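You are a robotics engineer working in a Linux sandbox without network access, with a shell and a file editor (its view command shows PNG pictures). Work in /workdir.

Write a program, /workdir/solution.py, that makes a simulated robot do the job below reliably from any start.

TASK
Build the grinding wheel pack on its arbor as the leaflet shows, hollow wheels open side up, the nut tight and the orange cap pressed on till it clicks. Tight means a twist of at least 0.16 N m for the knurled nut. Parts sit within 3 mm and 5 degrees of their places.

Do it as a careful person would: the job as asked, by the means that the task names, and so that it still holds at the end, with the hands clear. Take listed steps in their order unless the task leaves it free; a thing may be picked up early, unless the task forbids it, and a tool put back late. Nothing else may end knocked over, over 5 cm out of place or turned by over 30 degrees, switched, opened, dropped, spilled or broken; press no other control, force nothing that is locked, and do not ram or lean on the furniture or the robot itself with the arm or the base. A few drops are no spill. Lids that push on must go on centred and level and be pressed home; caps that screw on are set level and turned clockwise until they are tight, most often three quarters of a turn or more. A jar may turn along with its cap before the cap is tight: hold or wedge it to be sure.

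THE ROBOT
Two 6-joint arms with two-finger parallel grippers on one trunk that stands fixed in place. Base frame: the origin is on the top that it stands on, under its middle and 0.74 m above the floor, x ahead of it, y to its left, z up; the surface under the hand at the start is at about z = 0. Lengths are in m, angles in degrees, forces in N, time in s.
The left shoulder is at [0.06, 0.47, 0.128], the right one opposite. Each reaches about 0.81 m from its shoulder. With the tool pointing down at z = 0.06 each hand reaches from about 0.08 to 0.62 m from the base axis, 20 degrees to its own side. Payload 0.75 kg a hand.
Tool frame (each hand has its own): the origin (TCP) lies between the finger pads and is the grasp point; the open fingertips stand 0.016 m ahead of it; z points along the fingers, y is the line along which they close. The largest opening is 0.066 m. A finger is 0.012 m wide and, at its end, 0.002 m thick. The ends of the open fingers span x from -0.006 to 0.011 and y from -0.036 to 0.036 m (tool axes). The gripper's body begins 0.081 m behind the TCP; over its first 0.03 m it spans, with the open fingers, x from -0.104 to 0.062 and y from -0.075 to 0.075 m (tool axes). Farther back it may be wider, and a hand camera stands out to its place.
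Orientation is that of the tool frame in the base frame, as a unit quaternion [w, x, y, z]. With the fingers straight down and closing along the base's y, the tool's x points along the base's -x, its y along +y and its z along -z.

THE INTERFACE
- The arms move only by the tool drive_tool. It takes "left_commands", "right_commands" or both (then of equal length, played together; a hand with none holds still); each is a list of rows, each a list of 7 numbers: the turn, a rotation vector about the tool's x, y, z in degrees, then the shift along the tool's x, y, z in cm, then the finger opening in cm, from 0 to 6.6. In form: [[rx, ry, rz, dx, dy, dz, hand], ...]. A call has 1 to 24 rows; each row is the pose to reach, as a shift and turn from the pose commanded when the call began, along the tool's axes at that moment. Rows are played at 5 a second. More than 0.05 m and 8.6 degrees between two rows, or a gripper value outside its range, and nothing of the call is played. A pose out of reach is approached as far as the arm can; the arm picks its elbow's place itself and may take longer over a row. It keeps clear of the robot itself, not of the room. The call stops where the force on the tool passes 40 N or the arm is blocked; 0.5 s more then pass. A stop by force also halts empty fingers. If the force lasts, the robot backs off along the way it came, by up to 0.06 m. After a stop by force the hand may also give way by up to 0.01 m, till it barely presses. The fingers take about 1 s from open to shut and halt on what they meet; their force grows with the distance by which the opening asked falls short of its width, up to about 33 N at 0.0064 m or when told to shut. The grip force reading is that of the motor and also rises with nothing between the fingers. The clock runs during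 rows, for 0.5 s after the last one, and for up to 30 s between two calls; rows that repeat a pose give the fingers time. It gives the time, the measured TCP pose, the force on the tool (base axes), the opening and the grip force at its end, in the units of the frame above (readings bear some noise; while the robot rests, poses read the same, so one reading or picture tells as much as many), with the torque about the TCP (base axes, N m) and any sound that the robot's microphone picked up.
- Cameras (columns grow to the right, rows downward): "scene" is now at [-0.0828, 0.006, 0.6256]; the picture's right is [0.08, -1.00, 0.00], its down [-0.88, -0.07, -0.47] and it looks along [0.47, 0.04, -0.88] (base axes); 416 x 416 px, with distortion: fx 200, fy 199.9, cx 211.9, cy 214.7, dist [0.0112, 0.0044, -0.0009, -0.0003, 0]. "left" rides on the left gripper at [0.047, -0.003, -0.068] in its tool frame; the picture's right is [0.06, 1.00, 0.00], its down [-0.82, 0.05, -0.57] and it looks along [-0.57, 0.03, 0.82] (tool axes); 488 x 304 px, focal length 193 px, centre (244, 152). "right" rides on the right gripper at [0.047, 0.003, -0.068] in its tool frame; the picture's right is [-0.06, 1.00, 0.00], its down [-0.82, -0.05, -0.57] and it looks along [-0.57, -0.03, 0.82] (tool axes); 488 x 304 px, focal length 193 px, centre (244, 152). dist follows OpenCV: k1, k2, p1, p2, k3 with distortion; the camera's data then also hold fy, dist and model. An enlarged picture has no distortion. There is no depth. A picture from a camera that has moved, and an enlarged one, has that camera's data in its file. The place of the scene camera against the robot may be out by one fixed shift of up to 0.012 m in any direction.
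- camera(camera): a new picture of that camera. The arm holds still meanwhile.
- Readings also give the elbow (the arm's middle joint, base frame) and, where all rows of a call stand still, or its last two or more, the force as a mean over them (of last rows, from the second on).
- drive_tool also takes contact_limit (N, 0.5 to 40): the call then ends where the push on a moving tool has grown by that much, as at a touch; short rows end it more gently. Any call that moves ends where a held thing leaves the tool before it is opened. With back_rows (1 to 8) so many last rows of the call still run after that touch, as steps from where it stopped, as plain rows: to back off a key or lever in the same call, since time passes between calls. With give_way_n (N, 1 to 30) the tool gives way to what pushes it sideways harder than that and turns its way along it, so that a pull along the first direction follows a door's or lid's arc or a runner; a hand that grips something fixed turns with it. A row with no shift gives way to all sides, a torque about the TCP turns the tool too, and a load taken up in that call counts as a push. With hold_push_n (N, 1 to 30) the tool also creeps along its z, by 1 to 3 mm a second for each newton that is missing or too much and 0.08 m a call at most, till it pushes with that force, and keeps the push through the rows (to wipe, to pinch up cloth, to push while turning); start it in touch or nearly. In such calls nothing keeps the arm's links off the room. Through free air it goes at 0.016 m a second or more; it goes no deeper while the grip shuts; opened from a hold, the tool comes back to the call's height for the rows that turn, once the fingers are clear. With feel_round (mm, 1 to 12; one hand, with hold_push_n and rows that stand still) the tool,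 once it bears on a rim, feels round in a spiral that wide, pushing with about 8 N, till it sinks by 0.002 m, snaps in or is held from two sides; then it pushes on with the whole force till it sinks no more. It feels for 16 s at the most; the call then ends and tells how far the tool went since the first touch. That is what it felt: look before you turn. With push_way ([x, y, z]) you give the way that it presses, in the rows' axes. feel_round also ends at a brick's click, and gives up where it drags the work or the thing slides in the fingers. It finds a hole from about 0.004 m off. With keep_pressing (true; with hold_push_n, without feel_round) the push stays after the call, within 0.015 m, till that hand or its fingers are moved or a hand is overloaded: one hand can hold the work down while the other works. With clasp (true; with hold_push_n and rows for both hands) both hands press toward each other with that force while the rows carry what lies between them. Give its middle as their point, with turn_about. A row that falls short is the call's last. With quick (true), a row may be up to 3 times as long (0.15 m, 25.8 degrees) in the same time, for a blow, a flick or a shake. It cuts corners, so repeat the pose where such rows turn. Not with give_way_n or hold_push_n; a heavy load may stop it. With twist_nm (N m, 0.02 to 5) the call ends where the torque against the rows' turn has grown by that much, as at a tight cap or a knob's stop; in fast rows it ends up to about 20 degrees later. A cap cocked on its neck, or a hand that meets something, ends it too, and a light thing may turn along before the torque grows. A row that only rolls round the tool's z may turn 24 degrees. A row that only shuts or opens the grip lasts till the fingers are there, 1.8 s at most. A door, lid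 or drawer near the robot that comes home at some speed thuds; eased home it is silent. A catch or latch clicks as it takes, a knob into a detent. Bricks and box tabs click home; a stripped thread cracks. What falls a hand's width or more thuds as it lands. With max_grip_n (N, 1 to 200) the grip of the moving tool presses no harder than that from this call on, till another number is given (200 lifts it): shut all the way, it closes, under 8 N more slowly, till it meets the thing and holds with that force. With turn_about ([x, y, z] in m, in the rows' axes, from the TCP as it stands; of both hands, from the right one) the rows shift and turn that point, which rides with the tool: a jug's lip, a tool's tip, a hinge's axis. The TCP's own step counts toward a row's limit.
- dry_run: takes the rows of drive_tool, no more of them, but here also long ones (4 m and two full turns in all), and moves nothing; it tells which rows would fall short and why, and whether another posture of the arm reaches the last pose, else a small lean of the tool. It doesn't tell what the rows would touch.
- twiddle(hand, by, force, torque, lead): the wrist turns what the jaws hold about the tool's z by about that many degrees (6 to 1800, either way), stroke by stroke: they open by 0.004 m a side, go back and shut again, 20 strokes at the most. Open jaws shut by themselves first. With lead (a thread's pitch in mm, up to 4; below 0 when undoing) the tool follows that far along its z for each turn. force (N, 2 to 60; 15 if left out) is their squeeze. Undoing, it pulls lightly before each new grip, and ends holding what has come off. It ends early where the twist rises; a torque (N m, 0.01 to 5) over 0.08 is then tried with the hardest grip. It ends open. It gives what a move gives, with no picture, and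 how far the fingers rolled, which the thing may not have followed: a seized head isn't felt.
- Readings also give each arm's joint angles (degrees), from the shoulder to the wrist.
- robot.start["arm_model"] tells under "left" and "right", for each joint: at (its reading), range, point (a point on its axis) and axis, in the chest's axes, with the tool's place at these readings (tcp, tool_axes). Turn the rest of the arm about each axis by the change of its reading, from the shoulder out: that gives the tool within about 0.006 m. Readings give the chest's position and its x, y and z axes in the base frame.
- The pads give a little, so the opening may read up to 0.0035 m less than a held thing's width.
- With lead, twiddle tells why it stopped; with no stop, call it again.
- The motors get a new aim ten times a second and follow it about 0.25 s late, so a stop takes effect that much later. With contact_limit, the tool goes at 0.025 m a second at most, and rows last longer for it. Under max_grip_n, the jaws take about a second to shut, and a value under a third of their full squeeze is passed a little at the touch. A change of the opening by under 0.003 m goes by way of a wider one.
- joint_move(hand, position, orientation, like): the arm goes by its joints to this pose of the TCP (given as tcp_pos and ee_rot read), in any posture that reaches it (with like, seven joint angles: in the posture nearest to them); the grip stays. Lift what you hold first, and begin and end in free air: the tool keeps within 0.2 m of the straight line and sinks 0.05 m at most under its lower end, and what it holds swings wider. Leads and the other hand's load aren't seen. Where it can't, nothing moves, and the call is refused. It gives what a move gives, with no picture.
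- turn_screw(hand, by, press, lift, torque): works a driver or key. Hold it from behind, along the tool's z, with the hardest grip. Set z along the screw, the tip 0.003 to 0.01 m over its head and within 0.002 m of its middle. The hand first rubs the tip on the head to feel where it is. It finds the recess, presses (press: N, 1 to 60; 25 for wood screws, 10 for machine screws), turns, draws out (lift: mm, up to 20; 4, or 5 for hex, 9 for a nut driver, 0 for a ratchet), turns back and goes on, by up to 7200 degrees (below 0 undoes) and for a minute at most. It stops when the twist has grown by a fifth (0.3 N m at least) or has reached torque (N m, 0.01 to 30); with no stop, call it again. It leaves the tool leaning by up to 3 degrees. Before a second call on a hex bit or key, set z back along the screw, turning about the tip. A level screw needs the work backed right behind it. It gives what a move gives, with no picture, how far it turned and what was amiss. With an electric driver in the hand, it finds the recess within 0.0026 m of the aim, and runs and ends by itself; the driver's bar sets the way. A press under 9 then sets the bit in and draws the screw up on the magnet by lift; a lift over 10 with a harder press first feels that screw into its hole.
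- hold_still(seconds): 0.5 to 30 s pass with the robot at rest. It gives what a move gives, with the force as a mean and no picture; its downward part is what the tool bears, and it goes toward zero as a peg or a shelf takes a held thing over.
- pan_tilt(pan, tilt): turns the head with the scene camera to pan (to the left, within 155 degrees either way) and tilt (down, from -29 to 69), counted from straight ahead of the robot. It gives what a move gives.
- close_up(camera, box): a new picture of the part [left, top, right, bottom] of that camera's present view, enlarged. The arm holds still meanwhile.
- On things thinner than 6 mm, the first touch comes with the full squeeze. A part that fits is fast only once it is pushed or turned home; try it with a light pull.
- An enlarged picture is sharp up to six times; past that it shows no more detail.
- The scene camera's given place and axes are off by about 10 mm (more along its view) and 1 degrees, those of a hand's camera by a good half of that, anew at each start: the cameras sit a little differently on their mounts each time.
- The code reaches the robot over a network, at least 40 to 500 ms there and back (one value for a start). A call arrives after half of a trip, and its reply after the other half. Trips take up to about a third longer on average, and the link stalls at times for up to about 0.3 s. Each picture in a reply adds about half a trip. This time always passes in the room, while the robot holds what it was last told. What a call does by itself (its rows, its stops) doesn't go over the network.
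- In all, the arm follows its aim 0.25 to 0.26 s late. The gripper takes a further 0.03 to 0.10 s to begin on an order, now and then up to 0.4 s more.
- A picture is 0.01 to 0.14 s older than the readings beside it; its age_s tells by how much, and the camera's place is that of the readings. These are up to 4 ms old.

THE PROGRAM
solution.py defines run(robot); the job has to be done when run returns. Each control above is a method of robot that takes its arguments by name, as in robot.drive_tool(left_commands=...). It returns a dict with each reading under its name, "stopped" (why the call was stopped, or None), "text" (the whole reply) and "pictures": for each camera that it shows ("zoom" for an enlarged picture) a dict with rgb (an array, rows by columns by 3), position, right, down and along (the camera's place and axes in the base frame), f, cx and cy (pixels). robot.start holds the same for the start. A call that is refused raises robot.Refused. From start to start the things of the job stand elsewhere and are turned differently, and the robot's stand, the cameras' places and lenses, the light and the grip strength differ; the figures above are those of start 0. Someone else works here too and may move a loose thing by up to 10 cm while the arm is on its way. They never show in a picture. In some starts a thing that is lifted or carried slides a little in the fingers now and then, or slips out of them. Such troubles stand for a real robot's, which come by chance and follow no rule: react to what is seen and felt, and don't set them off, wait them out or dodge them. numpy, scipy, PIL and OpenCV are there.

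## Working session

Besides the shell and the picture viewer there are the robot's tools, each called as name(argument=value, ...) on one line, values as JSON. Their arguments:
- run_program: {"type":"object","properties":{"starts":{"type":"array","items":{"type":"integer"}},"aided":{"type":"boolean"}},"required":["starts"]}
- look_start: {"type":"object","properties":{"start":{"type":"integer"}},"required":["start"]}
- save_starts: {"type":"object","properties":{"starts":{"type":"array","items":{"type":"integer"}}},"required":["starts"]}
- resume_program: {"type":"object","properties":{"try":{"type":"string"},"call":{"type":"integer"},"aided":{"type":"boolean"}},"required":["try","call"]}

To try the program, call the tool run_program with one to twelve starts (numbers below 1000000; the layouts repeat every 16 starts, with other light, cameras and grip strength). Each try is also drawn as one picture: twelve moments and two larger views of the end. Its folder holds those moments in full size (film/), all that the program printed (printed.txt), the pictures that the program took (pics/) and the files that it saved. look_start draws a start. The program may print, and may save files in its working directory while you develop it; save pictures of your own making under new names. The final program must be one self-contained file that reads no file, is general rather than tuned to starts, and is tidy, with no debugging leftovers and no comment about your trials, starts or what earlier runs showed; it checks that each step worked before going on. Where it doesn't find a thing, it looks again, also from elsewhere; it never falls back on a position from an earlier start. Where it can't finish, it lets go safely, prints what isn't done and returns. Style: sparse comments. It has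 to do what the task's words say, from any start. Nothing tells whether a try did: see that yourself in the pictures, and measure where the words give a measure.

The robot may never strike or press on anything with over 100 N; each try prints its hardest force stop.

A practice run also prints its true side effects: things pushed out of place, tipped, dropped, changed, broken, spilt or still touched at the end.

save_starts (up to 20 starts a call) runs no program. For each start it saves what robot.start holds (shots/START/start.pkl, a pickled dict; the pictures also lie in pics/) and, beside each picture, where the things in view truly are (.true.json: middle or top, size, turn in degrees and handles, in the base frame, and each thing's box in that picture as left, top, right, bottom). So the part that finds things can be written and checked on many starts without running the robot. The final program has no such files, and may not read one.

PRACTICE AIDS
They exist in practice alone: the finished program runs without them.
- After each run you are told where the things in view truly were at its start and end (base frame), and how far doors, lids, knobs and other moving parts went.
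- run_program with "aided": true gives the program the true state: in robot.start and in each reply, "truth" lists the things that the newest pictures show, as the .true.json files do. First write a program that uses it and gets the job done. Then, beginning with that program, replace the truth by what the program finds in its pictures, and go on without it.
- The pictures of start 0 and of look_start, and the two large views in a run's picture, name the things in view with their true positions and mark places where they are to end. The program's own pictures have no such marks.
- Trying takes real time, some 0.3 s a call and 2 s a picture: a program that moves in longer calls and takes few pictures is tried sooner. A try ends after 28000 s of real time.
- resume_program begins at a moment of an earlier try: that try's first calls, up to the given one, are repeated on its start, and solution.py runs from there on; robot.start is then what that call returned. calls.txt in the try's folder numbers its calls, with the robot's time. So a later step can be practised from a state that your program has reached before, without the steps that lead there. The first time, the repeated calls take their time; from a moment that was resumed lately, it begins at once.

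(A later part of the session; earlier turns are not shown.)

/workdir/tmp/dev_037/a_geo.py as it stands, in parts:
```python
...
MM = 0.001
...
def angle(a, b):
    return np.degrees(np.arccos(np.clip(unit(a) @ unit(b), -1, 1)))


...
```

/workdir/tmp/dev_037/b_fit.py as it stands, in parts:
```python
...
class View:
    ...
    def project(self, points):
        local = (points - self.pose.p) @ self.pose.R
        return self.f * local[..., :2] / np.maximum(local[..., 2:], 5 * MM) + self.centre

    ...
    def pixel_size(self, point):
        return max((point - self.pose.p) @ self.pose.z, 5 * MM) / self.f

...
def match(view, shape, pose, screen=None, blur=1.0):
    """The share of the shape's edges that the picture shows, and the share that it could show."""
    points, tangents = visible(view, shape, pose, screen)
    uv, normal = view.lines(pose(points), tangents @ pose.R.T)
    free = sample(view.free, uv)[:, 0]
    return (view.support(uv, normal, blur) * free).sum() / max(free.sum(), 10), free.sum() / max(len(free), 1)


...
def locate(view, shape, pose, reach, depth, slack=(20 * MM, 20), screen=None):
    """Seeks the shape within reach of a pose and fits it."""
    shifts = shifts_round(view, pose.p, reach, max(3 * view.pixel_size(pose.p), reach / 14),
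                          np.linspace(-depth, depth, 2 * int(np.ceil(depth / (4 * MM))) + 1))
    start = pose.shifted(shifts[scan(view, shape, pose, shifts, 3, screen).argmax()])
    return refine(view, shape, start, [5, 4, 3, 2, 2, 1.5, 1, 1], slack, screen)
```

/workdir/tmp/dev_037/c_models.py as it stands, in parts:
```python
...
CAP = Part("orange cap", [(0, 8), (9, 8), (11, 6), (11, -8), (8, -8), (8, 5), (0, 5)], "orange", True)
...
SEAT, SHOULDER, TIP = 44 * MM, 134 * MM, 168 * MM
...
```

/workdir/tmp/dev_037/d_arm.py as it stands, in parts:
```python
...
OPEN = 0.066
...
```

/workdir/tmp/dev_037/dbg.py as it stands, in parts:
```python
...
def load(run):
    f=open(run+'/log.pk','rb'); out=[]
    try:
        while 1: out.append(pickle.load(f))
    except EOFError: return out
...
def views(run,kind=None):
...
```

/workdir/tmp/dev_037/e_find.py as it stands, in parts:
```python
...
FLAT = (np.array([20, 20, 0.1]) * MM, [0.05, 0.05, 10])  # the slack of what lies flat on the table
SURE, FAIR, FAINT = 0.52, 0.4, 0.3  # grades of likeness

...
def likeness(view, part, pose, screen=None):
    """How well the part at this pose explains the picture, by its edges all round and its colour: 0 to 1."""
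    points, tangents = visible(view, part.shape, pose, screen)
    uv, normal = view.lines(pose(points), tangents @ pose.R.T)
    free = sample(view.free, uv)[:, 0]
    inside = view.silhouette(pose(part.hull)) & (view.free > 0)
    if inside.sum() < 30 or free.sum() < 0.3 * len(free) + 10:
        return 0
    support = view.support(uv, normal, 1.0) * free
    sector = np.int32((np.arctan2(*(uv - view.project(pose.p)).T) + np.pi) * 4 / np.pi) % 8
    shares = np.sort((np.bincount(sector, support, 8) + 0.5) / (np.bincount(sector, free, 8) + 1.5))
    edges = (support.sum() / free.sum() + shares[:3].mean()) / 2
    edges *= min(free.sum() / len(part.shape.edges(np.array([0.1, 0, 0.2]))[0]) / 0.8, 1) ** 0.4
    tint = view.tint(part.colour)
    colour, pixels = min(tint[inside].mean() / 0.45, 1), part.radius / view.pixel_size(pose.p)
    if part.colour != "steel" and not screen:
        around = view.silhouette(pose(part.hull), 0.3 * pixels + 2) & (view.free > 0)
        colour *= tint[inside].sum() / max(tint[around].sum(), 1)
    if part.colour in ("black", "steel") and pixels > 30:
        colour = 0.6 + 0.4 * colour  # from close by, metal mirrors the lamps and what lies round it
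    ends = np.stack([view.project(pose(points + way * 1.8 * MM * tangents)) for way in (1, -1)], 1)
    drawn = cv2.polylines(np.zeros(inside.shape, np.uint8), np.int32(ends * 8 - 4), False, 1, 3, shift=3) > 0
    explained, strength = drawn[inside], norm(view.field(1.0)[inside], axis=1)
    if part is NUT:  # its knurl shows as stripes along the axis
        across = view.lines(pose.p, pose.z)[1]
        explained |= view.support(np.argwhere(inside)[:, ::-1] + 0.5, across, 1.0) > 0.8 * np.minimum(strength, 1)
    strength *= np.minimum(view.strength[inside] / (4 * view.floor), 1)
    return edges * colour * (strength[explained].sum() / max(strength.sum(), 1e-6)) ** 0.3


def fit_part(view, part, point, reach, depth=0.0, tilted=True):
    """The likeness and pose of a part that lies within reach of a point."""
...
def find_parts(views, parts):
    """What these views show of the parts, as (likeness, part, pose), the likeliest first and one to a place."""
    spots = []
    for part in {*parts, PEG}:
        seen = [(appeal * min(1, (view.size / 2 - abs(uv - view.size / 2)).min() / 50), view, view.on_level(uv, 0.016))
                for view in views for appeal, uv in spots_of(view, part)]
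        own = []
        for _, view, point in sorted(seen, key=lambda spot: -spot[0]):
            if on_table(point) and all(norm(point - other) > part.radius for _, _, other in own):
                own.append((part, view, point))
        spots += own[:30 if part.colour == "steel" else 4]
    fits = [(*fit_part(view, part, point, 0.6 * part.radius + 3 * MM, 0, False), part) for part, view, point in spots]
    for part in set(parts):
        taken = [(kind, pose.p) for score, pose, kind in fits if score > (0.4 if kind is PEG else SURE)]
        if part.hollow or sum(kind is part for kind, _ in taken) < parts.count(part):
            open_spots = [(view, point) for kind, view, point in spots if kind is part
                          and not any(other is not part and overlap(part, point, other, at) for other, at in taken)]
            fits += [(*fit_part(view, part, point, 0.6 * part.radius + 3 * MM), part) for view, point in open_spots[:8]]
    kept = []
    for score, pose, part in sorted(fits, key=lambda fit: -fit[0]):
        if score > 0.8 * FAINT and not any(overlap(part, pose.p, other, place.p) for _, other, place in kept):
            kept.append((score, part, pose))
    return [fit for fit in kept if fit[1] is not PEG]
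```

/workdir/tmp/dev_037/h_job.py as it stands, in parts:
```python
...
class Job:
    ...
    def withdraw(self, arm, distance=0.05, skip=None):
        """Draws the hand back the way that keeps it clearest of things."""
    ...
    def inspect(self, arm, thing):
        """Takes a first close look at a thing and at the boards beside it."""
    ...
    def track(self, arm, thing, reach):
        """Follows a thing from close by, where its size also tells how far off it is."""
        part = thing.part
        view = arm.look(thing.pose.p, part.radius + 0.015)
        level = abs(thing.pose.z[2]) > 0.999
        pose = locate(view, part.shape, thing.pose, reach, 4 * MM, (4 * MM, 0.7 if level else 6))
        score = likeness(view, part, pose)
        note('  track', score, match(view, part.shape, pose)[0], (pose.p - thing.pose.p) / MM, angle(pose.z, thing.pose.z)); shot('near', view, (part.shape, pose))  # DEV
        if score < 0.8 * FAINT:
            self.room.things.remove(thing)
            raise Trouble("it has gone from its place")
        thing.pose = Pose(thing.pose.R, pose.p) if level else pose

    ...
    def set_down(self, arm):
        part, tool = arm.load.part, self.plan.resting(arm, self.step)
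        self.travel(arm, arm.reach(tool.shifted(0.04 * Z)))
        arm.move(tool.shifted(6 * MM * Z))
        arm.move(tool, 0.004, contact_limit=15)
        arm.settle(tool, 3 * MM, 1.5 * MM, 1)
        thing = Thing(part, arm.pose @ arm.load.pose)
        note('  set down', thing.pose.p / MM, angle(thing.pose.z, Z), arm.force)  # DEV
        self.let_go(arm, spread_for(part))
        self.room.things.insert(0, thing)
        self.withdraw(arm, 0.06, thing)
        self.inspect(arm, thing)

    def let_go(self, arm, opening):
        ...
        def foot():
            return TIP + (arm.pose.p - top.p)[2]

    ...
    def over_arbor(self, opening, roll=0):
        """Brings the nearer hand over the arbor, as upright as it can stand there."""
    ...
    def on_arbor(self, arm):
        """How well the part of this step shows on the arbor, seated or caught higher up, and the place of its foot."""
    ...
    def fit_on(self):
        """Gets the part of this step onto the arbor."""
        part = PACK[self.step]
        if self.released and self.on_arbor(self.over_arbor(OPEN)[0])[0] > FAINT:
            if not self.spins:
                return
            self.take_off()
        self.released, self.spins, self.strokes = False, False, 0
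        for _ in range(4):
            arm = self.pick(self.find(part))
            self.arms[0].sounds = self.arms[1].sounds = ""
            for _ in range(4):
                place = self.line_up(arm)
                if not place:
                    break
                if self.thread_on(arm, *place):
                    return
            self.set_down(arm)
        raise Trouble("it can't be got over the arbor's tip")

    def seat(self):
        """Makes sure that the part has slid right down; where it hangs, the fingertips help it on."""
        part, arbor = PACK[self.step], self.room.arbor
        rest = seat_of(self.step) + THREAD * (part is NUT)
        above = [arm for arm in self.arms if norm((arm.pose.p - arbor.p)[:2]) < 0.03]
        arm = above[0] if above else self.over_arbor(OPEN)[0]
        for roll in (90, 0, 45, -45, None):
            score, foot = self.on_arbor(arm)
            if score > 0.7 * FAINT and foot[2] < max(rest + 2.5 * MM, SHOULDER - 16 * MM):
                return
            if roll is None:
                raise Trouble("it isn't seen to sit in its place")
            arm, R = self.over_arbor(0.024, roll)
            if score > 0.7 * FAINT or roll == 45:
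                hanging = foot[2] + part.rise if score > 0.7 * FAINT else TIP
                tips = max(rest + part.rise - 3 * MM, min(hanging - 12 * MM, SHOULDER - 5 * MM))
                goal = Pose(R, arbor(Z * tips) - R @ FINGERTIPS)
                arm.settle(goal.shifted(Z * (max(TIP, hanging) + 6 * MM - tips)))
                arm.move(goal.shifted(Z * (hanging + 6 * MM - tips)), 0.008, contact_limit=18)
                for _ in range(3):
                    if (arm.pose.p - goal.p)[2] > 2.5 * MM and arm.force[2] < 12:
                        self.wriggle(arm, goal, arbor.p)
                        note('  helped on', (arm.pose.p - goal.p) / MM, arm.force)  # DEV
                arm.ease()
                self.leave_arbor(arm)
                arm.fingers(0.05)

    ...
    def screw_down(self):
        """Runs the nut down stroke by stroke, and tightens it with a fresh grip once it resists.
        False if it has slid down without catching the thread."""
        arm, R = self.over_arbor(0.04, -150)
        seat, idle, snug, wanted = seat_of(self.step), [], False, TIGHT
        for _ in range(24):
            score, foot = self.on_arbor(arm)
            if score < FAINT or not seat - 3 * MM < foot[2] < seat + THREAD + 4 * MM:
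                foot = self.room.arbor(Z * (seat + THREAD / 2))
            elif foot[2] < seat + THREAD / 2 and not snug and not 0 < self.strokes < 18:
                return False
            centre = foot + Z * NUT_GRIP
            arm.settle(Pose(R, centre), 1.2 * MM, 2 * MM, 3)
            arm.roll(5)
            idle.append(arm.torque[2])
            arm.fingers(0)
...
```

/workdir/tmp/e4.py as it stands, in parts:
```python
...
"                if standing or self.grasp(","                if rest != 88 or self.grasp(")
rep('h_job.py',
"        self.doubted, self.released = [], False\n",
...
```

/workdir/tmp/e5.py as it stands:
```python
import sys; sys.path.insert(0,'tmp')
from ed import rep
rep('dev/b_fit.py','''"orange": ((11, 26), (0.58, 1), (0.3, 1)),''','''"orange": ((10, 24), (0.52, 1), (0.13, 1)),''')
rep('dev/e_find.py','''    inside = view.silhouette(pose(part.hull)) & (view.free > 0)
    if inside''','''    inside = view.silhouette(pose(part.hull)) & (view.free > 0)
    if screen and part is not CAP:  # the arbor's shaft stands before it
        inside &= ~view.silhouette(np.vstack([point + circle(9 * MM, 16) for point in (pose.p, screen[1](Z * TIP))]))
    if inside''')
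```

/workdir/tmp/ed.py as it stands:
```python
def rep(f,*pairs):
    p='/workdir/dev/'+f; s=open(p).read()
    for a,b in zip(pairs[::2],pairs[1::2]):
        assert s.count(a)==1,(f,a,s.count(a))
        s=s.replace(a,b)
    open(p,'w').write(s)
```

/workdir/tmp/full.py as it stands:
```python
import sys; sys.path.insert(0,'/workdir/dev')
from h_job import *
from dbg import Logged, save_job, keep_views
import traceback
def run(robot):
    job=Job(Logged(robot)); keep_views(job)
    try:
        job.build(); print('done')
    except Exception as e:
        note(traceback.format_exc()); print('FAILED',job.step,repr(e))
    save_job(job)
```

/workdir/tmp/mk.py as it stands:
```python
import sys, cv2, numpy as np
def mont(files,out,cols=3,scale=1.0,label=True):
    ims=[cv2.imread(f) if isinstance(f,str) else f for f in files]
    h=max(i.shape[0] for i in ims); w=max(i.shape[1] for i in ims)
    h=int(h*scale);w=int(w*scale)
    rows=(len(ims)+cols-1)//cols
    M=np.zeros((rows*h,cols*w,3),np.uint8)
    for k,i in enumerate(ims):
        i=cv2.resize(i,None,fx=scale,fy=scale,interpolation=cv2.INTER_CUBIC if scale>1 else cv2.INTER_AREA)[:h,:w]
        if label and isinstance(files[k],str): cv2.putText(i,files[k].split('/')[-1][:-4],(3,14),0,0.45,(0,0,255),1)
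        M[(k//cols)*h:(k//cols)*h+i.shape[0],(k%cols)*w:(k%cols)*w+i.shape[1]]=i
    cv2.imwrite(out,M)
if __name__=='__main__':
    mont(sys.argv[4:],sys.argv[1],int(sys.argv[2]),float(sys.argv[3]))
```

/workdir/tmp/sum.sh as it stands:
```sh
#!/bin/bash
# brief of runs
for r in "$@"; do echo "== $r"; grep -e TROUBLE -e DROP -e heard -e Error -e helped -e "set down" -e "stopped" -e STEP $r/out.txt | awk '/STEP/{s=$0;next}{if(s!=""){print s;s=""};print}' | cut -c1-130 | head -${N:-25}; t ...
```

```bash
cd /workdir; sed -i "s#rep('dev/#rep('#" tmp/e5.py; python3 tmp/e5.py; python3 tmp/st4.py dev tmp/oa_new.pk; python3 - <<'EOF'
import pickle
O=pickle.load(open('/workdir/tmp/oa_new.pk','rb'))
for o in sorted([o for o in O if o[0]=='neg'],key=lambda o:-o[4])[:8]: print(o[:4],round(o[4],2),round(o[5],1))
for o in sorted([o for o in O if o[0]=='pos'],key=lambda o:o[4])[:8]: print(o[:4],round(o[4],2),round(o[5],1))
EOF
```

```text
back flange    pos [36. 44. 50.] dz [-1.1  0.   1.5] neg [0. 0. 0.]
flat wheel     pos [43. 45. 50.] dz [-1.  -0.3  1.3] neg [0. 0. 0.]
short spacer   pos [41. 46. 51.] dz [-1.5  0.4  2.3] neg [12. 15. 16.]
pointed wheel  pos [41. 44. 49.] dz [-1.  -0.3  1. ] neg [0. 0. 0.]
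long spacer    pos [34. 38. 42.] dz [-2.5 -0.9  1.1] neg [14. 16. 17.]
dish wheel     pos [37. 57. 62.] dz [-1.2 -0.8  0.8] neg [0. 0. 2.]
short spacer   pos [35. 40. 47.] dz [-2.1  0.1  1.6] neg [14. 18. 28.]
cup wheel      pos [50. 60. 71.] dz [-1.4 -0.9  0.4] neg [0. 0. 0.]
clamp collar   pos [29. 34. 39.] dz [-1.8 -0.3  1. ] neg [16. 18. 19.]
knurled nut    pos [27. 41. 51.] dz [-0.5  4.7 11. ] neg [10. 13. 23.]
orange cap     pos [42. 46. 51.] dz [-1.  -0.3  1.9] neg [0. 0. 0.]
('neg', 6, 'runs/029_start56', 185) 0.28 15.3
('neg', 6, 'runs/028_start40', 185) 0.24 13.4
('neg', 6, 'runs/030_start45', 180) 0.23 16.6
('neg', 9, 'runs/029_start39', 262) 0.23 6.9
('neg', 8, 'runs/030_start43', 237) 0.19 1.3
('neg', 8, 'runs/031_start62', 226) 0.19 0.2
('neg', 8, 'runs/028_start34', 258) 0.18 -0.6
('neg', 8, 'runs/028_start40', 234) 0.18 1.0
('pos', 9, 'runs/028_start35', 430) 0.27 -0.5
('pos', 8, 'runs/029_start56', 261) 0.29 -1.6
('pos', 9, 'runs/030_start44', 357) 0.3 3.8
('pos', 9, 'runs/028_start41', 337) 0.32 2.6
('pos', 9, 'runs/038_start207', 365) 0.33 0.2
('pos', 4, 'runs/028_start37', 194) 0.34 -0.9
('pos', 9, 'runs/038_start207', 357) 0.34 0.4
('pos', 8, 'runs/030_start43', 262) 0.34 -0.9
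```

```bash
cd /workdir; cat > tmp/e6.py <<'EOF'
import sys; sys.path.insert(0,'tmp')
from ed import rep
rep('e_find.py','''        colour = 0.6 + 0.4 * colour  # from close by, metal mirrors the lamps and what lies round it
''','''        least = 0.3 if screen and part.colour == "black" else 0.6
        colour = least + (1 - least) * colour  # from close by, metal mirrors the lamps and what lies round it
''')
EOF
python3 tmp/e6.py; python3 tmp/st4.py dev tmp/oa_new.pk | grep -e flange -e collar
cat > tmp/st5.py <<'EOF'
import sys,glob,pickle; sys.path.insert(0,sys.argv[1]); sys.path.insert(0,'tmp')
from h_job import *
import dbg
from multiprocessing import Pool
def one(r):
    cv2.setNumThreads(1); out=[]
    try: V=list(dbg.views(r,('track','inspect')))
    except FileNotFoundError: return []
    for d in V:
        if d['part']!='orange cap': continue
        v=d['view']
        if d['kind']=='track':
            p=locate(v,CAP.shape,d['pose'],10*MM,4*MM,(4*MM,3)); out.append((d['kind'],r,d['call'],likeness(v,CAP,p)))
        else: out.append((d['kind'],r,d['call'],fit_part(v,CAP,d['pose'].p,0.02,8*MM)[0]))
    return out
if __name__=='__main__':
    R=[r for r in sorted(glob.glob('runs/0[23]*')) if int(r[5:8])>=28]
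    with Pool(2) as p: O=sum(p.map(one,R),[])
    for k in ('track','inspect'):
        P=sorted((o[3],o[1][5:],o[2]) for o in O if o[0]==k); print(k,np.percentile([p[0]*100 for p in P],[0,5,10,50]).round(),[(round(float(a),2),b,c) for a,b,c in P[:6]])
EOF
python3 tmp/st5.py tmp/dev_037; python3 tmp/st5.py dev
```

```text
back flange    pos [36. 44. 50.] dz [-1.1  0.   1.5] neg [0. 0. 0.]
clamp collar   pos [29. 34. 39.] dz [-1.8 -0.3  1. ] neg [ 8.  9. 10.]
track [12. 40. 46. 60.] [(0.12, '038_start207', 521), (0.13, '038_start207', 547), (0.14, '038_start207', 420), (0.32, '038_start207', 545), (0.39, '029_start48', 395), (0.41, '038_start207', 645)]
inspect [13. 31. 44. 60.] [(0.13, '038_start207', 657), (0.17, '038_start207', 395), (0.21, '028_start40', 437), (0.3, '029_start56', 401), (0.36, '029_start63', 403), (0.4, '028_start32', 458)]
track [31. 44. 47. 60.] [(0.31, '038_start207', 545), (0.38, '029_start48', 395), (0.41, '038_start207', 645), (0.43, '028_start32', 416), (0.43, '029_start48', 398), (0.44, '030_start47', 431)]
inspect [13. 31. 44. 61.] [(0.13, '038_start207', 657), (0.17, '038_start207', 395), (0.21, '028_start40', 437), (0.3, '029_start56', 401), (0.36, '029_start63', 403), (0.4, '028_start32', 458)]
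```

```bash
cd /workdir; cat > tmp/e7.py <<'EOF'
import sys; sys.path.insert(0,'tmp')
from ed import rep
rep('h_job.py','''        self.withdraw(arm, 0.06, thing)
        self.inspect(arm, thing)
''','''        self.withdraw(arm, 0.06, thing)
''',
'''self.on_arbor(self.over_arbor(OPEN)[0])[0] > FAINT:''','''self.on_arbor(self.over_arbor(OPEN)[0])[0] > TRACE:''',
'''            if score > 0.7 * FAINT and foot[2]''','''            if score > TRACE and foot[2]''',
'''            if score > 0.7 * FAINT or roll == 45:
                hanging = foot[2] + part.rise if score > 0.7 * FAINT else TIP''','''            if score > TRACE or roll == 45:
                hanging = foot[2] + part.rise if score > TRACE else TIP''',
'''        if score < 0.8 * FAINT:''','''        if score < TRACE:''',
'''            if score < FAINT or not seat''','''            if score < TRACE or not seat''')
rep('e_find.py','''SURE, FAIR, FAINT = 0.52, 0.4, 0.3  #''','''SURE, FAIR, FAINT, TRACE = 0.52, 0.4, 0.3, 0.24  #''','''score > 0.8 * FAINT and''','''score > TRACE and''')
EOF
python3 tmp/e7.py; grep -n FAINT dev/*.py | cut -c1-140
cat > tmp/st6.py <<'EOF'
import sys,glob,pickle; sys.path.insert(0,sys.argv[1]); sys.path.insert(0,'tmp')
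from h_job import *
import dbg
from mk import mont
ims=[]
for d in dbg.views('runs/038_start207',('survey','seek')):
    v=d['view']; P=np.array([0.361,-0.271,0.011]); uv=v.project(P)
    if d['call']<395 or not (40<uv[0]<v.size[0]-40 and 40<uv[1]<v.size[1]-40) or v.pixel_size(P)>1.5*MM: continue
    if d['call']>420 and d['call']<660: continue
    s,p=fit_part(v,CAP,P,0.012,0); print(d['kind'],d['call'],round(s,2),round(match(v,CAP.shape,p)[0],2),round(angle(p.z,Z)),round(v.pixel_size(P)/MM,2))
    u=np.int32(uv); ims.append(cv2.resize(v.rgb[u[1]-40:u[1]+40,u[0]-40:u[0]+40,::-1],None,fx=3,fy=3,interpolation=cv2.INTER_NEAREST))
mont(ims,'tmp/m.png',5,1)
EOF
python3 tmp/st6.py tmp/dev_037; echo; python3 tmp/st6.py dev
```

```text
dev/e_find.py:4:SURE, FAIR, FAINT, TRACE = 0.52, 0.4, 0.3, 0.24  # grades of likeness
dev/h_job.py:195:        if score < max(FAINT, rivalry(view, part, pose) - 0.04):
survey 407 0.36 0.45 74 0.84
survey 411 0.39 0.54 90 0.73
seek 413 0.55 0.7 90 0.59
survey 669 0.6 0.66 16 0.84
survey 673 0.61 0.74 0 0.73
seek 675 0.61 0.7 2 0.58
seek 723 0.62 0.69 1 0.63
seek 746 0.56 0.67 1 0.81

survey 407 0.36 0.45 74 0.84
survey 411 0.39 0.54 90 0.73
seek 413 0.55 0.7 90 0.59
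survey 669 0.6 0.66 16 0.84
survey 673 0.61 0.74 0 0.73
seek 675 0.61 0.7 2 0.58
seek 723 0.62 0.69 1 0.63
seek 746 0.56 0.67 1 0.81
```

View /workdir/tmp/m.png

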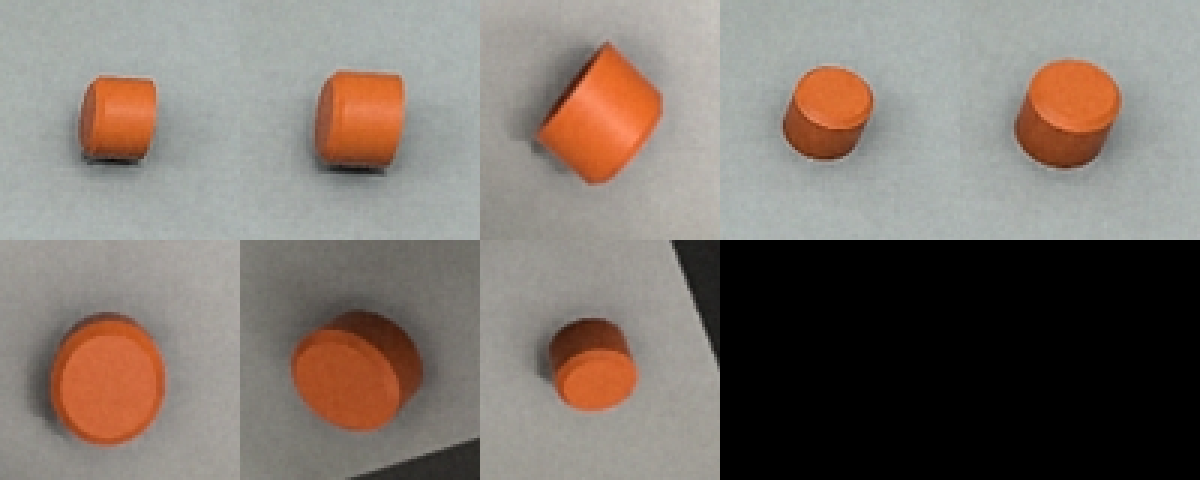

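```bash
cd /workdir; cp tmp/full.py solution.py
```

```text
(no output)
```

run_program(starts=[207,216,224,223])

```text
start 207: the program ran to its end; ended at 734 s after 446 calls; force stops 0; side effects: none; picture: runs/039_start207/film.png
truly, at the start (base frame, m): back flange middle [0.171, -0.114, 0.023], turned -104.0 degrees; flat grinding wheel middle [0.175, 0.126, 0.023], turned -76.0 degrees; short spacer middle [0.213, 0.301, 0.023], turned -76.0 degrees; pointed grinding wheel middle [0.233, 0.223, 0.023], turned -76.0 degrees; long spacer middle [0.375, -0.098, 0.01], turned 90.0 degrees; dish grinding wheel middle [0.086, 0.25, 0.012], turned 105.0 degrees; short spacer middle [0.229, -0.212, 0.023], turned -104.0 degrees; cup grinding wheel middle [0.052, -0.315, 0.01], turned -101.0 degrees; clamp collar middle [0.155, 0.204, 0.023], turned -76.0 degrees; knurled nut middle [0.259, -0.269, 0.017], turned 68.0 degrees; thread cap middle [0.35, -0.036, 0.008], turned 121.0 degrees; peg board middle [0.19, -0.202, 0.012], turned -104.0 degrees; peg board middle [0.194, 0.214, 0.012], turned -76.0 degrees; wheel pack leaflet middle [0.515, 0.111, 0.133], turned -89.0 degrees
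truly, at the end (base frame, m): flat grinding wheel middle [0.267, -0.01, 0.058], turned -59.0 degrees; short spacer middle [0.267, -0.01, 0.068], turned -1.0 degrees; pointed grinding wheel middle [0.267, -0.01, 0.078], turned -77.0 degrees; long spacer middle [0.267, -0.01, 0.093], turned 97.0 degrees; dish grinding wheel middle [0.267, -0.01, 0.109], turned -154.0 degrees; short spacer middle [0.267, -0.01, 0.115], turned 171.0 degrees; cup grinding wheel middle [0.267, -0.01, 0.13], turned 94.0 degrees; clamp collar middle [0.267, -0.01, 0.133], turned 158.0 degrees; knurled nut middle [0.267, -0.01, 0.148], turned 143.0 degrees; thread cap middle [0.267, -0.01, 0.169], turned 76.0 degrees; peg board middle [0.194, 0.214, 0.012], turned -76.0 degrees; peg board middle [0.19, -0.202, 0.012], turned -104.0 degrees; shipping label middle [0.425, 0.755, 0.075], turned -90.0 degrees; work shorts middle [0.14, -0.752, 0.032], its own corners (two of the hem, then the upper outer ends) [[0.095, -0.744, 0.001], [0.106, -0.857, 0.001], [0.215, -0.866, 0.006], [0.235, -0.745, 0.002]], the middle of its top edge [0.172, -0.827, 0.001], 19% lying open; label feeder middle [0.451, 0.755, 0.038], turned -90.0 degrees; wheel pack leaflet middle [0.515, 0.111, 0.133], turned -89.0 degrees
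done

start 216: the program ran to its end; ended at 931 s after 613 calls; force stops 0; side effects: none; picture: runs/039_start216/film.png
truly, at the start (base frame, m): back flange middle [0.04, -0.181, 0.023], turned -74.0 degrees; flat grinding wheel middle [0.078, 0.134, 0.023], turned -99.0 degrees; short spacer middle [0.182, 0.279, 0.023], turned -99.0 degrees; pointed grinding wheel middle [0.17, 0.2, 0.023], turned -99.0 degrees; long spacer middle [0.253, -0.133, 0.01], turned -80.0 degrees; dish grinding wheel middle [0.113, 0.325, 0.018], turned -116.0 degrees; short spacer middle [0.139, -0.235, 0.023], turned -74.0 degrees; cup grinding wheel middle [0.221, 0.024, 0.01], turned 45.0 degrees; clamp collar middle [0.091, 0.213, 0.023], turned -99.0 degrees; knurled nut middle [0.0, 0.152, 0.01], turned 83.0 degrees; thread cap middle [0.092, -0.088, 0.008], turned -6.0 degrees; wheel pack leaflet middle [0.438, 0.053, 0.133], turned -88.0 degrees; shipping label middle [0.275, 0.755, 0.075], turned -90.0 degrees; peg board middle [0.101, -0.246, 0.012], turned -74.0 degrees; label feeder middle [0.301, 0.755, 0.038], turned -90.0 degrees; peg board middle [0.13, 0.207, 0.012], turned -99.0 degrees
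truly, at the end (base frame, m): flat grinding wheel middle [0.117, -0.01, 0.058], turned -77.0 degrees; pointed grinding wheel middle [0.117, -0.01, 0.078], turned -75.0 degrees; dish grinding wheel middle [0.117, -0.01, 0.109], turned 0.0 degrees; cup grinding wheel middle [0.117, -0.01, 0.13], turned 91.0 degrees; clamp collar middle [0.117, -0.01, 0.133], turned -47.0 degrees; knurled nut middle [0.117, -0.01, 0.148], turned 70.0 degrees; thread cap middle [0.117, -0.01, 0.169], turned -152.0 degrees; shipping label middle [0.275, 0.755, 0.075], turned -90.0 degrees; peg board middle [0.101, -0.246, 0.012], turned -74.0 degrees; label feeder middle [0.301, 0.755, 0.038], turned -90.0 degrees; peg board middle [0.13, 0.207, 0.012], turned -99.0 degrees; work shorts middle [-0.01, -0.752, 0.032], its own corners (two of the hem, then the upper outer ends) [[-0.055, -0.744, 0.001], [-0.044, -0.857, 0.001], [0.065, -0.866, 0.006], [0.085, -0.745, 0.002]], the middle of its top edge [0.022, -0.827, 0.001], 19% lying open
done

start 224: the program ran to its end; ended at 765 s after 457 calls; force stops 0; side effects: none; picture: runs/039_start224/film.png
truly, at the start (base frame, m): back flange middle [0.315, -0.136, 0.023], turned -93.0 degrees; flat grinding wheel middle [0.182, 0.151, 0.023], turned -109.0 degrees; short spacer middle [0.31, 0.276, 0.023], turned -109.0 degrees; pointed grinding wheel middle [0.284, 0.2, 0.023], turned -109.0 degrees; long spacer middle [0.337, -0.01, 0.01], turned -91.0 degrees; dish grinding wheel middle [0.207, 0.38, 0.007], turned 31.0 degrees; short spacer middle [0.391, -0.22, 0.023], turned -93.0 degrees; cup grinding wheel middle [0.138, -0.193, 0.01], turned 29.0 degrees; clamp collar middle [0.208, 0.226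, 0.023], turned -109.0 degrees; knurled nut middle [0.178, -0.316, 0.01], turned 24.0 degrees; thread cap middle [0.274, -0.097, 0.013], turned -17.0 degrees; peg board middle [0.246, 0.213, 0.012], turned -109.0 degrees; peg board middle [0.351, -0.218, 0.012], turned -93.0 degrees; wheel pack leaflet middle [0.575, -0.007, 0.133], turned -97.0 degrees
truly, at the end (base frame, m): back flange middle [0.267, -0.01, 0.049], turned -8.0 degrees; flat grinding wheel middle [0.267, -0.01, 0.058], turned -110.0 degrees; short spacer middle [0.267, -0.01, 0.068], turned -28.0 degrees; pointed grinding wheel middle [0.267, -0.01, 0.078], turned -121.0 degrees; long spacer middle [0.267, -0.01, 0.093], turned 152.0 degrees; dish grinding wheel middle [0.267, -0.01, 0.109], turned -152.0 degrees; cup grinding wheel middle [0.267, -0.01, 0.13], turned -39.0 degrees; clamp collar middle [0.267, -0.01, 0.133], turned -67.0 degrees; knurled nut middle [0.267, -0.01, 0.148], turned -180.0 degrees; thread cap middle [0.267, -0.01, 0.169], turned 6.0 degrees; peg board middle [0.246, 0.214, 0.012], turned -109.0 degrees; peg board middle [0.35, -0.219, 0.012], turned -93.0 degrees; shipping label middle [0.425, 0.755, 0.075], turned -90.0 degrees; work shorts middle [0.14, -0.752, 0.032], its own corners (two of the hem, then the upper outer ends) [[0.095, -0.744, 0.001], [0.106, -0.857, 0.001], [0.215, -0.866, 0.006], [0.235, -0.745, 0.002]], the middle of its top edge [0.172, -0.827, 0.001], 19% lying open; label feeder middle [0.451, 0.755, 0.038], turned -90.0 degrees
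done

start 223: the program ran to its end; ended at 740 s after 446 calls; force stops 0; side effects: none; picture: runs/039_start223/film.png
truly, at the start (base frame, m): back flange middle [0.171, -0.114, 0.023], turned -104.0 degrees; flat grinding wheel middle [0.175, 0.126, 0.023], turned -76.0 degrees; short spacer middle [0.213, 0.301, 0.023], turned -76.0 degrees; pointed grinding wheel middle [0.233, 0.223, 0.023], turned -76.0 degrees; long spacer middle [0.375, -0.098, 0.01], turned 90.0 degrees; dish grinding wheel middle [0.086, 0.25, 0.012], turned 105.0 degrees; short spacer middle [0.229, -0.212, 0.023], turned -104.0 degrees; cup grinding wheel middle [0.052, -0.315, 0.01], turned -101.0 degrees; clamp collar middle [0.155, 0.204, 0.023], turned -76.0 degrees; knurled nut middle [0.258, -0.269, 0.017], turned 68.0 degrees; thread cap middle [0.349, -0.037, 0.008], turned 121.0 degrees; peg board middle [0.19, -0.202, 0.012], turned -104.0 degrees; wheel pack leaflet middle [0.515, 0.111, 0.133], turned -89.0 degrees; peg board middle [0.194, 0.214, 0.012], turned -76.0 degrees
truly, at the end (base frame, m): flat grinding wheel middle [0.267, -0.01, 0.058], turned -55.0 degrees; short spacer middle [0.267, -0.01, 0.068], turned 6.0 degrees; pointed grinding wheel middle [0.267, -0.01, 0.078], turned -168.0 degrees; long spacer middle [0.267, -0.01, 0.093], turned 104.0 degrees; dish grinding wheel middle [0.267, -0.01, 0.109], turned -153.0 degrees; short spacer middle [0.267, -0.01, 0.115], turned -63.0 degrees; cup grinding wheel middle [0.267, -0.01, 0.13], turned 81.0 degrees; clamp collar middle [0.267, -0.01, 0.133], turned -44.0 degrees; knurled nut middle [0.267, -0.01, 0.148], turned 159.0 degrees; thread cap middle [0.267, -0.01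, 0.169], turned -88.0 degrees; peg board middle [0.194, 0.214, 0.012], turned -76.0 degrees; peg board middle [0.19, -0.202, 0.012], turned -104.0 degrees; shipping label middle [0.425, 0.755, 0.075], turned -90.0 degrees; work shorts middle [0.139, -0.752, 0.032], its own corners (two of the hem, then the upper outer ends) [[0.095, -0.744, 0.001], [0.105, -0.857, 0.001], [0.214, -0.866, 0.006], [0.235, -0.745, 0.002]], the middle of its top edge [0.172, -0.827, 0.001], 19% lying open; label feeder middle [0.451, 0.755, 0.038], turned -90.0 degrees; wheel pack leaflet middle [0.515, 0.111, 0.133], turned -89.0 degrees
done
```

```bash
cd /workdir; cp tmp/final_v2.py solution.py; N=16 tmp/sum.sh runs/039*; awk '/STEP 9/{p=1} p' runs/039_start216/out.txt | grep -e stroke -e twist -e TROUBLE -e "on arbor" -e STEP | cut -c1-150 | head -70
```

```text
== runs/039_start207
[391 647s] STEP 10 orange cap
[409 682s]   set down [ 366.  -270.7   13. ] 103.89 [ 1.4 -0.8  2.8]
[441 727s]    heard snap
[446 734s] saved
== runs/039_start216
[398 641s] STEP 10 orange cap
[452 730s]   set down [ 240.2 -144.9    9. ] 0.59 [-4.2 -6.9  0.1]
[505 789s] TROUBLE it doesn't click
[519 803s]    heard thud
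[519 803s] TROUBLE it doesn't click
[534 818s] TROUBLE it doesn't click
[534 818s] TROUBLE it doesn't click
[575 874s]   set down [ 239.9 -145.4   13. ] 101.99 [0.  0.2 2.7]
[608 923s]    heard snap
[613 931s] saved
== runs/039_start223
[383 644s] STEP 10 orange cap
[403 680s]   set down [ 365.3 -270.4   14. ] 101.9 [0.8 1.4 1.7]
[424 706s]   set down [ 364.9 -268.7   12.9] 20.0 [-6.7 -3.6  0.9]
[441 732s]    heard snap
[446 740s] saved
== runs/039_start224
[401 669s] STEP 10 orange cap
[418 697s]   set down [ 115.2 -118.8   12.3] 89.2 [-1.1  1.3  2.3]
[448 748s]    heard snap
[457 765s] saved
[274 439s] STEP 9 knurled nut
[298 473s]   on arbor 0.59 [-0.3  0.8  8.7] 1.92 at seat 0.29
[304 492s]   on arbor 0.62 [ 0.5 -0.2  8.8] 0.42 at seat 0.05
[310 503s]   stroke -144.78 104.54 [0.5 1.2] [-1.8 -0.6 -1.1] False [-4.3  1.4  4.5]
[315 509s]   on arbor 0.51 [ 0.8 -0.1  7.9] 2.61 at seat 0.05
[321 520s]   stroke -145.3 104.18 [0.7 1.3] [ 2.2  8.  -0.8] False [-0.5 -0.6 -2. ]
[324 524s]   on arbor 0.42 [ 0.6 -0.4  6.6] 2.33 at seat 0.04
[330 535s]   stroke -144.9 104.46 [0.9 1.1] [-0.6  3.9 -0.8] False [-1.7  0.4 -2.6]
[334 540s]   on arbor 0.43 [ 0.6 -0.3  5.4] 0.66 at seat 0.13
[339 551s]   stroke -145.61 103.91 [0.9 1.2] [-1.3  1.3  0. ] False [-3.1  0.8  1.3]
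[342 555s]   on arbor 0.41 [ 0.8 -0.3  4.6] 2.64 at seat 0.3
[348 568s]   stroke -144.91 104.88 [0.9 1.2] [-1.   5.2  0.4] False [-3.5  1.   2.8]
[351 572s]   on arbor 0.47 [ 0.8 -0.4  3.5] 2.33 at seat 0.35
[357 582s]   stroke -145.28 104.07 [1.1 1.3] [-1.3 -7.3  0.3] False [-1.8  0.7  0.6]
[360 586s]   on arbor 0.45 [ 0.6 -0.4  2.7] 0.59 at seat 0.44
[366 599s]   stroke -145.32 104.38 [0.9 0.7] [ 0.1 -4.4 -0.4] False [-2.   0.9 -0.9]
[369 603s]   on arbor 0.42 [ 0.7 -0.1  1.7] 2.57 at seat 0.4
[375 613s]   stroke -144.6 104.53 [0.9 1.1] [-0.6 -0.1  3.9] False [-2.4  0.7 -0.4]
[378 617s]   on arbor 0.38 [ 1.1 -0.   1.1] 0.51 at seat 0.38
[383 626s]   stroke -145.78 57.01 [1.1 0.8] [-0.9  0.1 -0.9] True [-2.4 -0.4 -0.6]
[386 630s]   on arbor 0.37 [1.  0.1 0.4] 1.56 at seat 0.35
[389 633s]    twist -143.4 3.0 0.9 29.3
[390 634s]    twist -138.89 2.7 0.9 29.3
[391 635s]    twist -135.3 2.1 0.9 29.3
[392 636s]    twist -131.0 1.3 0.9 29.1
[393 637s]    twist -126.81 0.9 0.9 28.7
[394 638s]    twist -123.11 3.0 0.9 28.5
[395 639s]    twist -119.54 4.0 0.9 28.5
[395 639s]   stroke -146.63 -119.54 [0.8 0.8] [-0.4 -2.6  0.1] True [-1.8  0.1  0.1]
[398 641s]   on arbor 0.57 [ 1.1 -0.5  0.6] 1.87 at seat 0.5
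[398 641s] STEP 10 orange cap
[496 781s]   on arbor 0.4 [-0.5 -0.4 -1.5] 1.82 at seat 0.4
[505 789s] TROUBLE it doesn't click
[510 795s]   on arbor 0.35 [-1.4 -2.3 -2.1] 1.87 at seat 0.19
[519 803s] TROUBLE it doesn't click
[524 809s]   on arbor 0.0 [ 2.1 -3.  -2.6] 5.46 at seat 0.0
[534 818s] TROUBLE it doesn't click
[534 818s] TROUBLE it doesn't click
[553 836s]   on arbor 0.0 [-0.1  0.1 -3.5] 0.19 at seat 0.0
[612 926s]   on arbor 0.65 [-0.5 -1.   0.2] 1.33 at seat 0.63
```

```bash
cd /workdir; awk '/STEP 10/{p=1} p' runs/039_start216/out.txt | grep -v -e settle -e rival -e press | cut -c1-150 | head -75; grep "found orange" runs/039_start216/out.txt | head -3; ls runs/039_start216/dbg | awk '$0>"0398"' | tr '\n' ' '
```

```text
[398 641s] STEP 10 orange cap
[398 641s]   grasp right lean 40.12 135.0 [ 65.1  15.2 124.6  58.5  47.5  56.6]
[402 654s]   inspect orange cap 0.64 2.38 alike 0.58 179.16
[402 654s]     rested [ 91.6 -88.2   8. ] 0.01 0.6
[402 654s]   grasp right lean 37.51 37.5 [ 65.7  16.7 121.5  52.3  49.8  59.9]
[404 659s]   track 0.51 0.7 [-0.   0.1  0.1] 0.36
[407 661s]   track 0.59 0.81 [-0.5  0.1  0.3] 0.09
[410 664s]   at grip [1.1 0.4 0.4] [-0.4  0.2 -4.2]
[411 666s]   shut 21.1 [ 1.7 -2.8 12.9]
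[414 668s]   in hand 0.54 [ 1.8 -0.4 13.9] 0.15 free 0.57 [ 1.   0.2 14.7] 175.29 was [ 1.7 -0.  12.9] 21.1
[416 672s]   in hand 0.36 [ 1.5 -0.4 14.2] 0.03 free 0.46 [ 2.1 -0.5 14. ] 177.13 was [ 1.8 -0.4 13.9] 21.1
[416 672s]   arbor offset [-0.6 -0.5 -1.5] 0.56
[420 677s]   over tip [-0.9 -0.2  9.2] [-5.2 -9.5 -1.8]
[421 681s]   lowered True 159.55 169.55 [-0.2 -0.5] [-1.8 -6.4  6.2] 21.1
[422 684s]   lowered True 159.55 167.57 [-1.4  1.6] [-1.2 -6.  15.1] 21.1
[423 686s]   lowered True 159.55 167.54 [-2.3 -0.3] [-2.3 -8.5 19.4] 20.9
[427 688s]   in hand 0.22 [ 1.9 -0.3 15.8] 0.05 free 0.51 [ 5.1 -0.5  9.1] 174.67 was [ 1.5 -0.4 14.2] 20.9
[427 688s]   arbor offset [-0.4 -0.8 -1.6] 0.63
[429 691s]   over tip [-0.1 -0.3  6.8] [5.6 9.9 1. ]
[430 694s]   lowered True 159.04 167.15 [ 0.6 -0.2] [3.4 7.2 4.8] 20.9
[431 697s]   lowered True 159.04 166.74 [-0.9 -0.9] [-2.4 -8.4 11.5] 20.9
[432 699s]   lowered True 159.04 166.87 [-1.8 -1.2] [ 1.9  3.8 14.8] 20.9
[435 701s]   in hand 0.17 [ 1.6 -0.2 16.9] 0.21 free 0.47 [ 4.  -0.6 11.3] 177.72 was [ 1.9 -0.3 15.8] 20.9
[435 701s]   arbor offset [-0.7 -0.8 -1.6] 0.57
[437 703s]   over tip [-1.   0.2  7. ] [ 3.9 10.5  1.2]
[438 707s]   lowered True 158.9 166.06 [-0.1 -0.8] [3.8 8.3 5.6] 20.9
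[439 709s]   lowered True 158.9 166.07 [-0.5 -2.2] [3.3 6.2 9.2] 20.9
[440 712s]   lowered True 158.9 165.97 [-1.8 -0.8] [ 2.3  4.1 13.4] 20.9
[443 713s]   in hand 0.18 [ 1.5 -0.5 18.1] 0.23 free 0.35 [-2.9 -0.6 19.5] 174.91 was [ 1.6 -0.2 16.9] 20.9
[443 713s]   arbor offset [-0.5 -0.5 -1.5] 0.6
[444 715s]   over tip [0.3 0.6 5.4] [ 4.6 10.2  2.1]
[445 718s]   lowered True 158.95 165.15 [-1.5  0.5] [3.5 8.7 5.8] 20.9
[446 720s]   lowered True 158.95 164.73 [-1.3 -1. ] [2.6 6.5 8.2] 20.9
[447 722s]   lowered True 158.95 164.72 [-0.9 -0.6] [ 2.   4.3 11.1] 20.9
[452 730s]   set down [ 240.2 -144.9    9. ] 0.59 [-4.2 -6.9  0.1]
[454 733s]   grasp right lean 0.59 0.0 [ 60.9  15.7 111.7   0.2  53.2   2. ]
[456 735s]   inspect orange cap 0.57 177.37 alike 0.54 1.45
[456 735s]     rested [ 242.1 -139.     7.9] 0.01 0.52
[456 735s]   grasp right lean 0.01 0.0 [ 61.2  16.3 110.8   0.   53.   -1.9]
[458 737s]   track 0.45 0.64 [-0.4 -0.1 -0.4] 0.19
[461 740s]   track 0.4 0.58 [-0.2  0.   0.1] 0.1
[462 741s]   at grip [ 1.   0.7 -0.4] [-0.1  1.6  2.4]
[463 742s]   shut 20.7 [2.7 0.7 8.8]
[466 744s]   in hand 0.27 [ 1.2 -0.2  9.2] 0.06 free 0.54 [ 0.8 -0.4 12.2] 175.96 was [2.7 0.  8.8] 20.7
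[468 748s]   in hand 0.18 [ 0.6 -0.2  9.7] 0.05 free 0.37 [ 0.8 -0.5 12.1] 176.31 was [ 1.2 -0.2  9.2] 20.7
[468 748s]   arbor offset [-0.7 -0.8 -1.2] 0.54
[472 752s]   over tip [-0.1  0.5  8.8] [1.5 9.9 1.8]
[473 756s]   lowered True 159.46 170.44 [-0.3  2.4] [ 0.2  1.6 13.2] 20.7
[474 758s]   lowered True 159.46 165.09 [-0.5  1.3] [ 0.   3.9 19.3] 20.3
[477 760s]   in hand 0.09 [-0.8 -0.1 10.3] 0.09 free 0.39 [ 1.  -0.4  6.4] 177.28 was [ 0.6 -0.2  9.7] 20.3
[477 760s]   arbor offset [-0.4 -0.9 -0.9] 0.51
[479 762s]   over tip [-0.7 -0.6  6.9] [ 1.5 10.   2.1]
[480 766s]   lowered True 159.45 164.47 [1.2 0.4] [0.6 5.7 3.8] 20.3
[481 768s]   lowered True 159.45 164.46 [0.8 1.4] [ 1.2  1.6 16.5] 20.3
[496 781s]   on arbor 0.4 [-0.5 -0.4 -1.5] 1.82 at seat 0.4
[505 789s] TROUBLE it doesn't click
[510 795s]   on arbor 0.35 [-1.4 -2.3 -2.1] 1.87 at seat 0.19
[519 803s]    heard thud
[519 803s] TROUBLE it doesn't click
[524 809s]   on arbor 0.0 [ 2.1 -3.  -2.6] 5.46 at seat 0.0
[534 818s] TROUBLE it doesn't click
[534 818s] TROUBLE it doesn't click
[538 824s] leaflet [342.9  50.3   0.4] 0.85 boards [array([127.6, 205.3,   0. ]), array([ 100.3, -244.8,    0. ])] 11
[550 824s]   found orange cap 0.73 [ 111.6 -101.3   15.4] 174.25
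[553 836s]   on arbor 0.0 [-0.1  0.1 -3.5] 0.19 at seat 0.0
[553 836s]   grasp right lean 32.63 142.5 [ 67.3   7.8 131.6  54.7  33.1  74.1]
[556 845s]   inspect orange cap 0.69 1.74 alike 0.59 177.92
[556 845s]     rested [ 112.2 -102.3    8. ] 0.01 0.67
[556 845s]   grasp right lean 15.01 15.0 [ 76.    9.2 123.5  16.9  37.3 124.7]
[558 849s]   inspect orange cap 0.67 177.15 alike 0.4 1.25
[558 849s]     rested [ 112.1 -101.7    8. ] 180.0 0.64
[558 849s]   grasp right lean 37.5 142.5 [ 66.1   8.  135.9  71.2  30.3  66.4]
[561 854s]   track 0.57 0.73 [ 0.1 -0.4 -0.9] 0.32
[564 857s]   track 0.53 0.72 [-0.  -0.1  0.3] 0.03
[567 860s]   at grip [ 0.8 -0.4 -0.4] [ 1.5  4.9 -1.7]
[38 50s]   found orange cap 0.72 [ 91.  -87.3  15.4] 174.93
[550 824s]   found orange cap 0.73 [ 111.6 -101.3   15.4] 174.25
0398_seated.jpg 0402_far.jpg 0404_near.jpg 0407_near.jpg 0414_held.jpg 0416_held.jpg 0416_over.jpg 0427_held.jpg 0427_over.jpg 0435_held.jpg 0435_over.jpg 0443_held.jpg 0443_over.jpg 0456_far.jpg 0458_near.jpg 0461_near.jpg 0466_held.jpg 0468_held.jpg 0468_over.jpg 0477_held.jpg 0477_over.jpg 0496_seated.jpg 0510_seated.jpg 0524_seated.jpg 0553_seated.jpg 0556_far.jpg 0558_far.jpg 0561_near.jpg 0564_near.jpg 0571_held.jpg 0580_far.jpg 0583_far.jpg 0585_far.jpg 0588_near.jpg 0592_near.jpg 0597_held.jpg 0600_held.jpg 0600_over.jpg 0612_seated.jpg 
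```

```bash
cd /workdir; D=runs/039_start216/dbg; python3 tmp/mk.py tmp/m.png 3 0.45 $D/0402_far.jpg $D/0404_near.jpg $D/0407_near.jpg $D/0414_held.jpg $D/0456_far.jpg $D/0461_near.jpg $D/0496_seated.jpg $D/0556_far.jpg $D/0558_far.jpg
```

```text
(no output)
```

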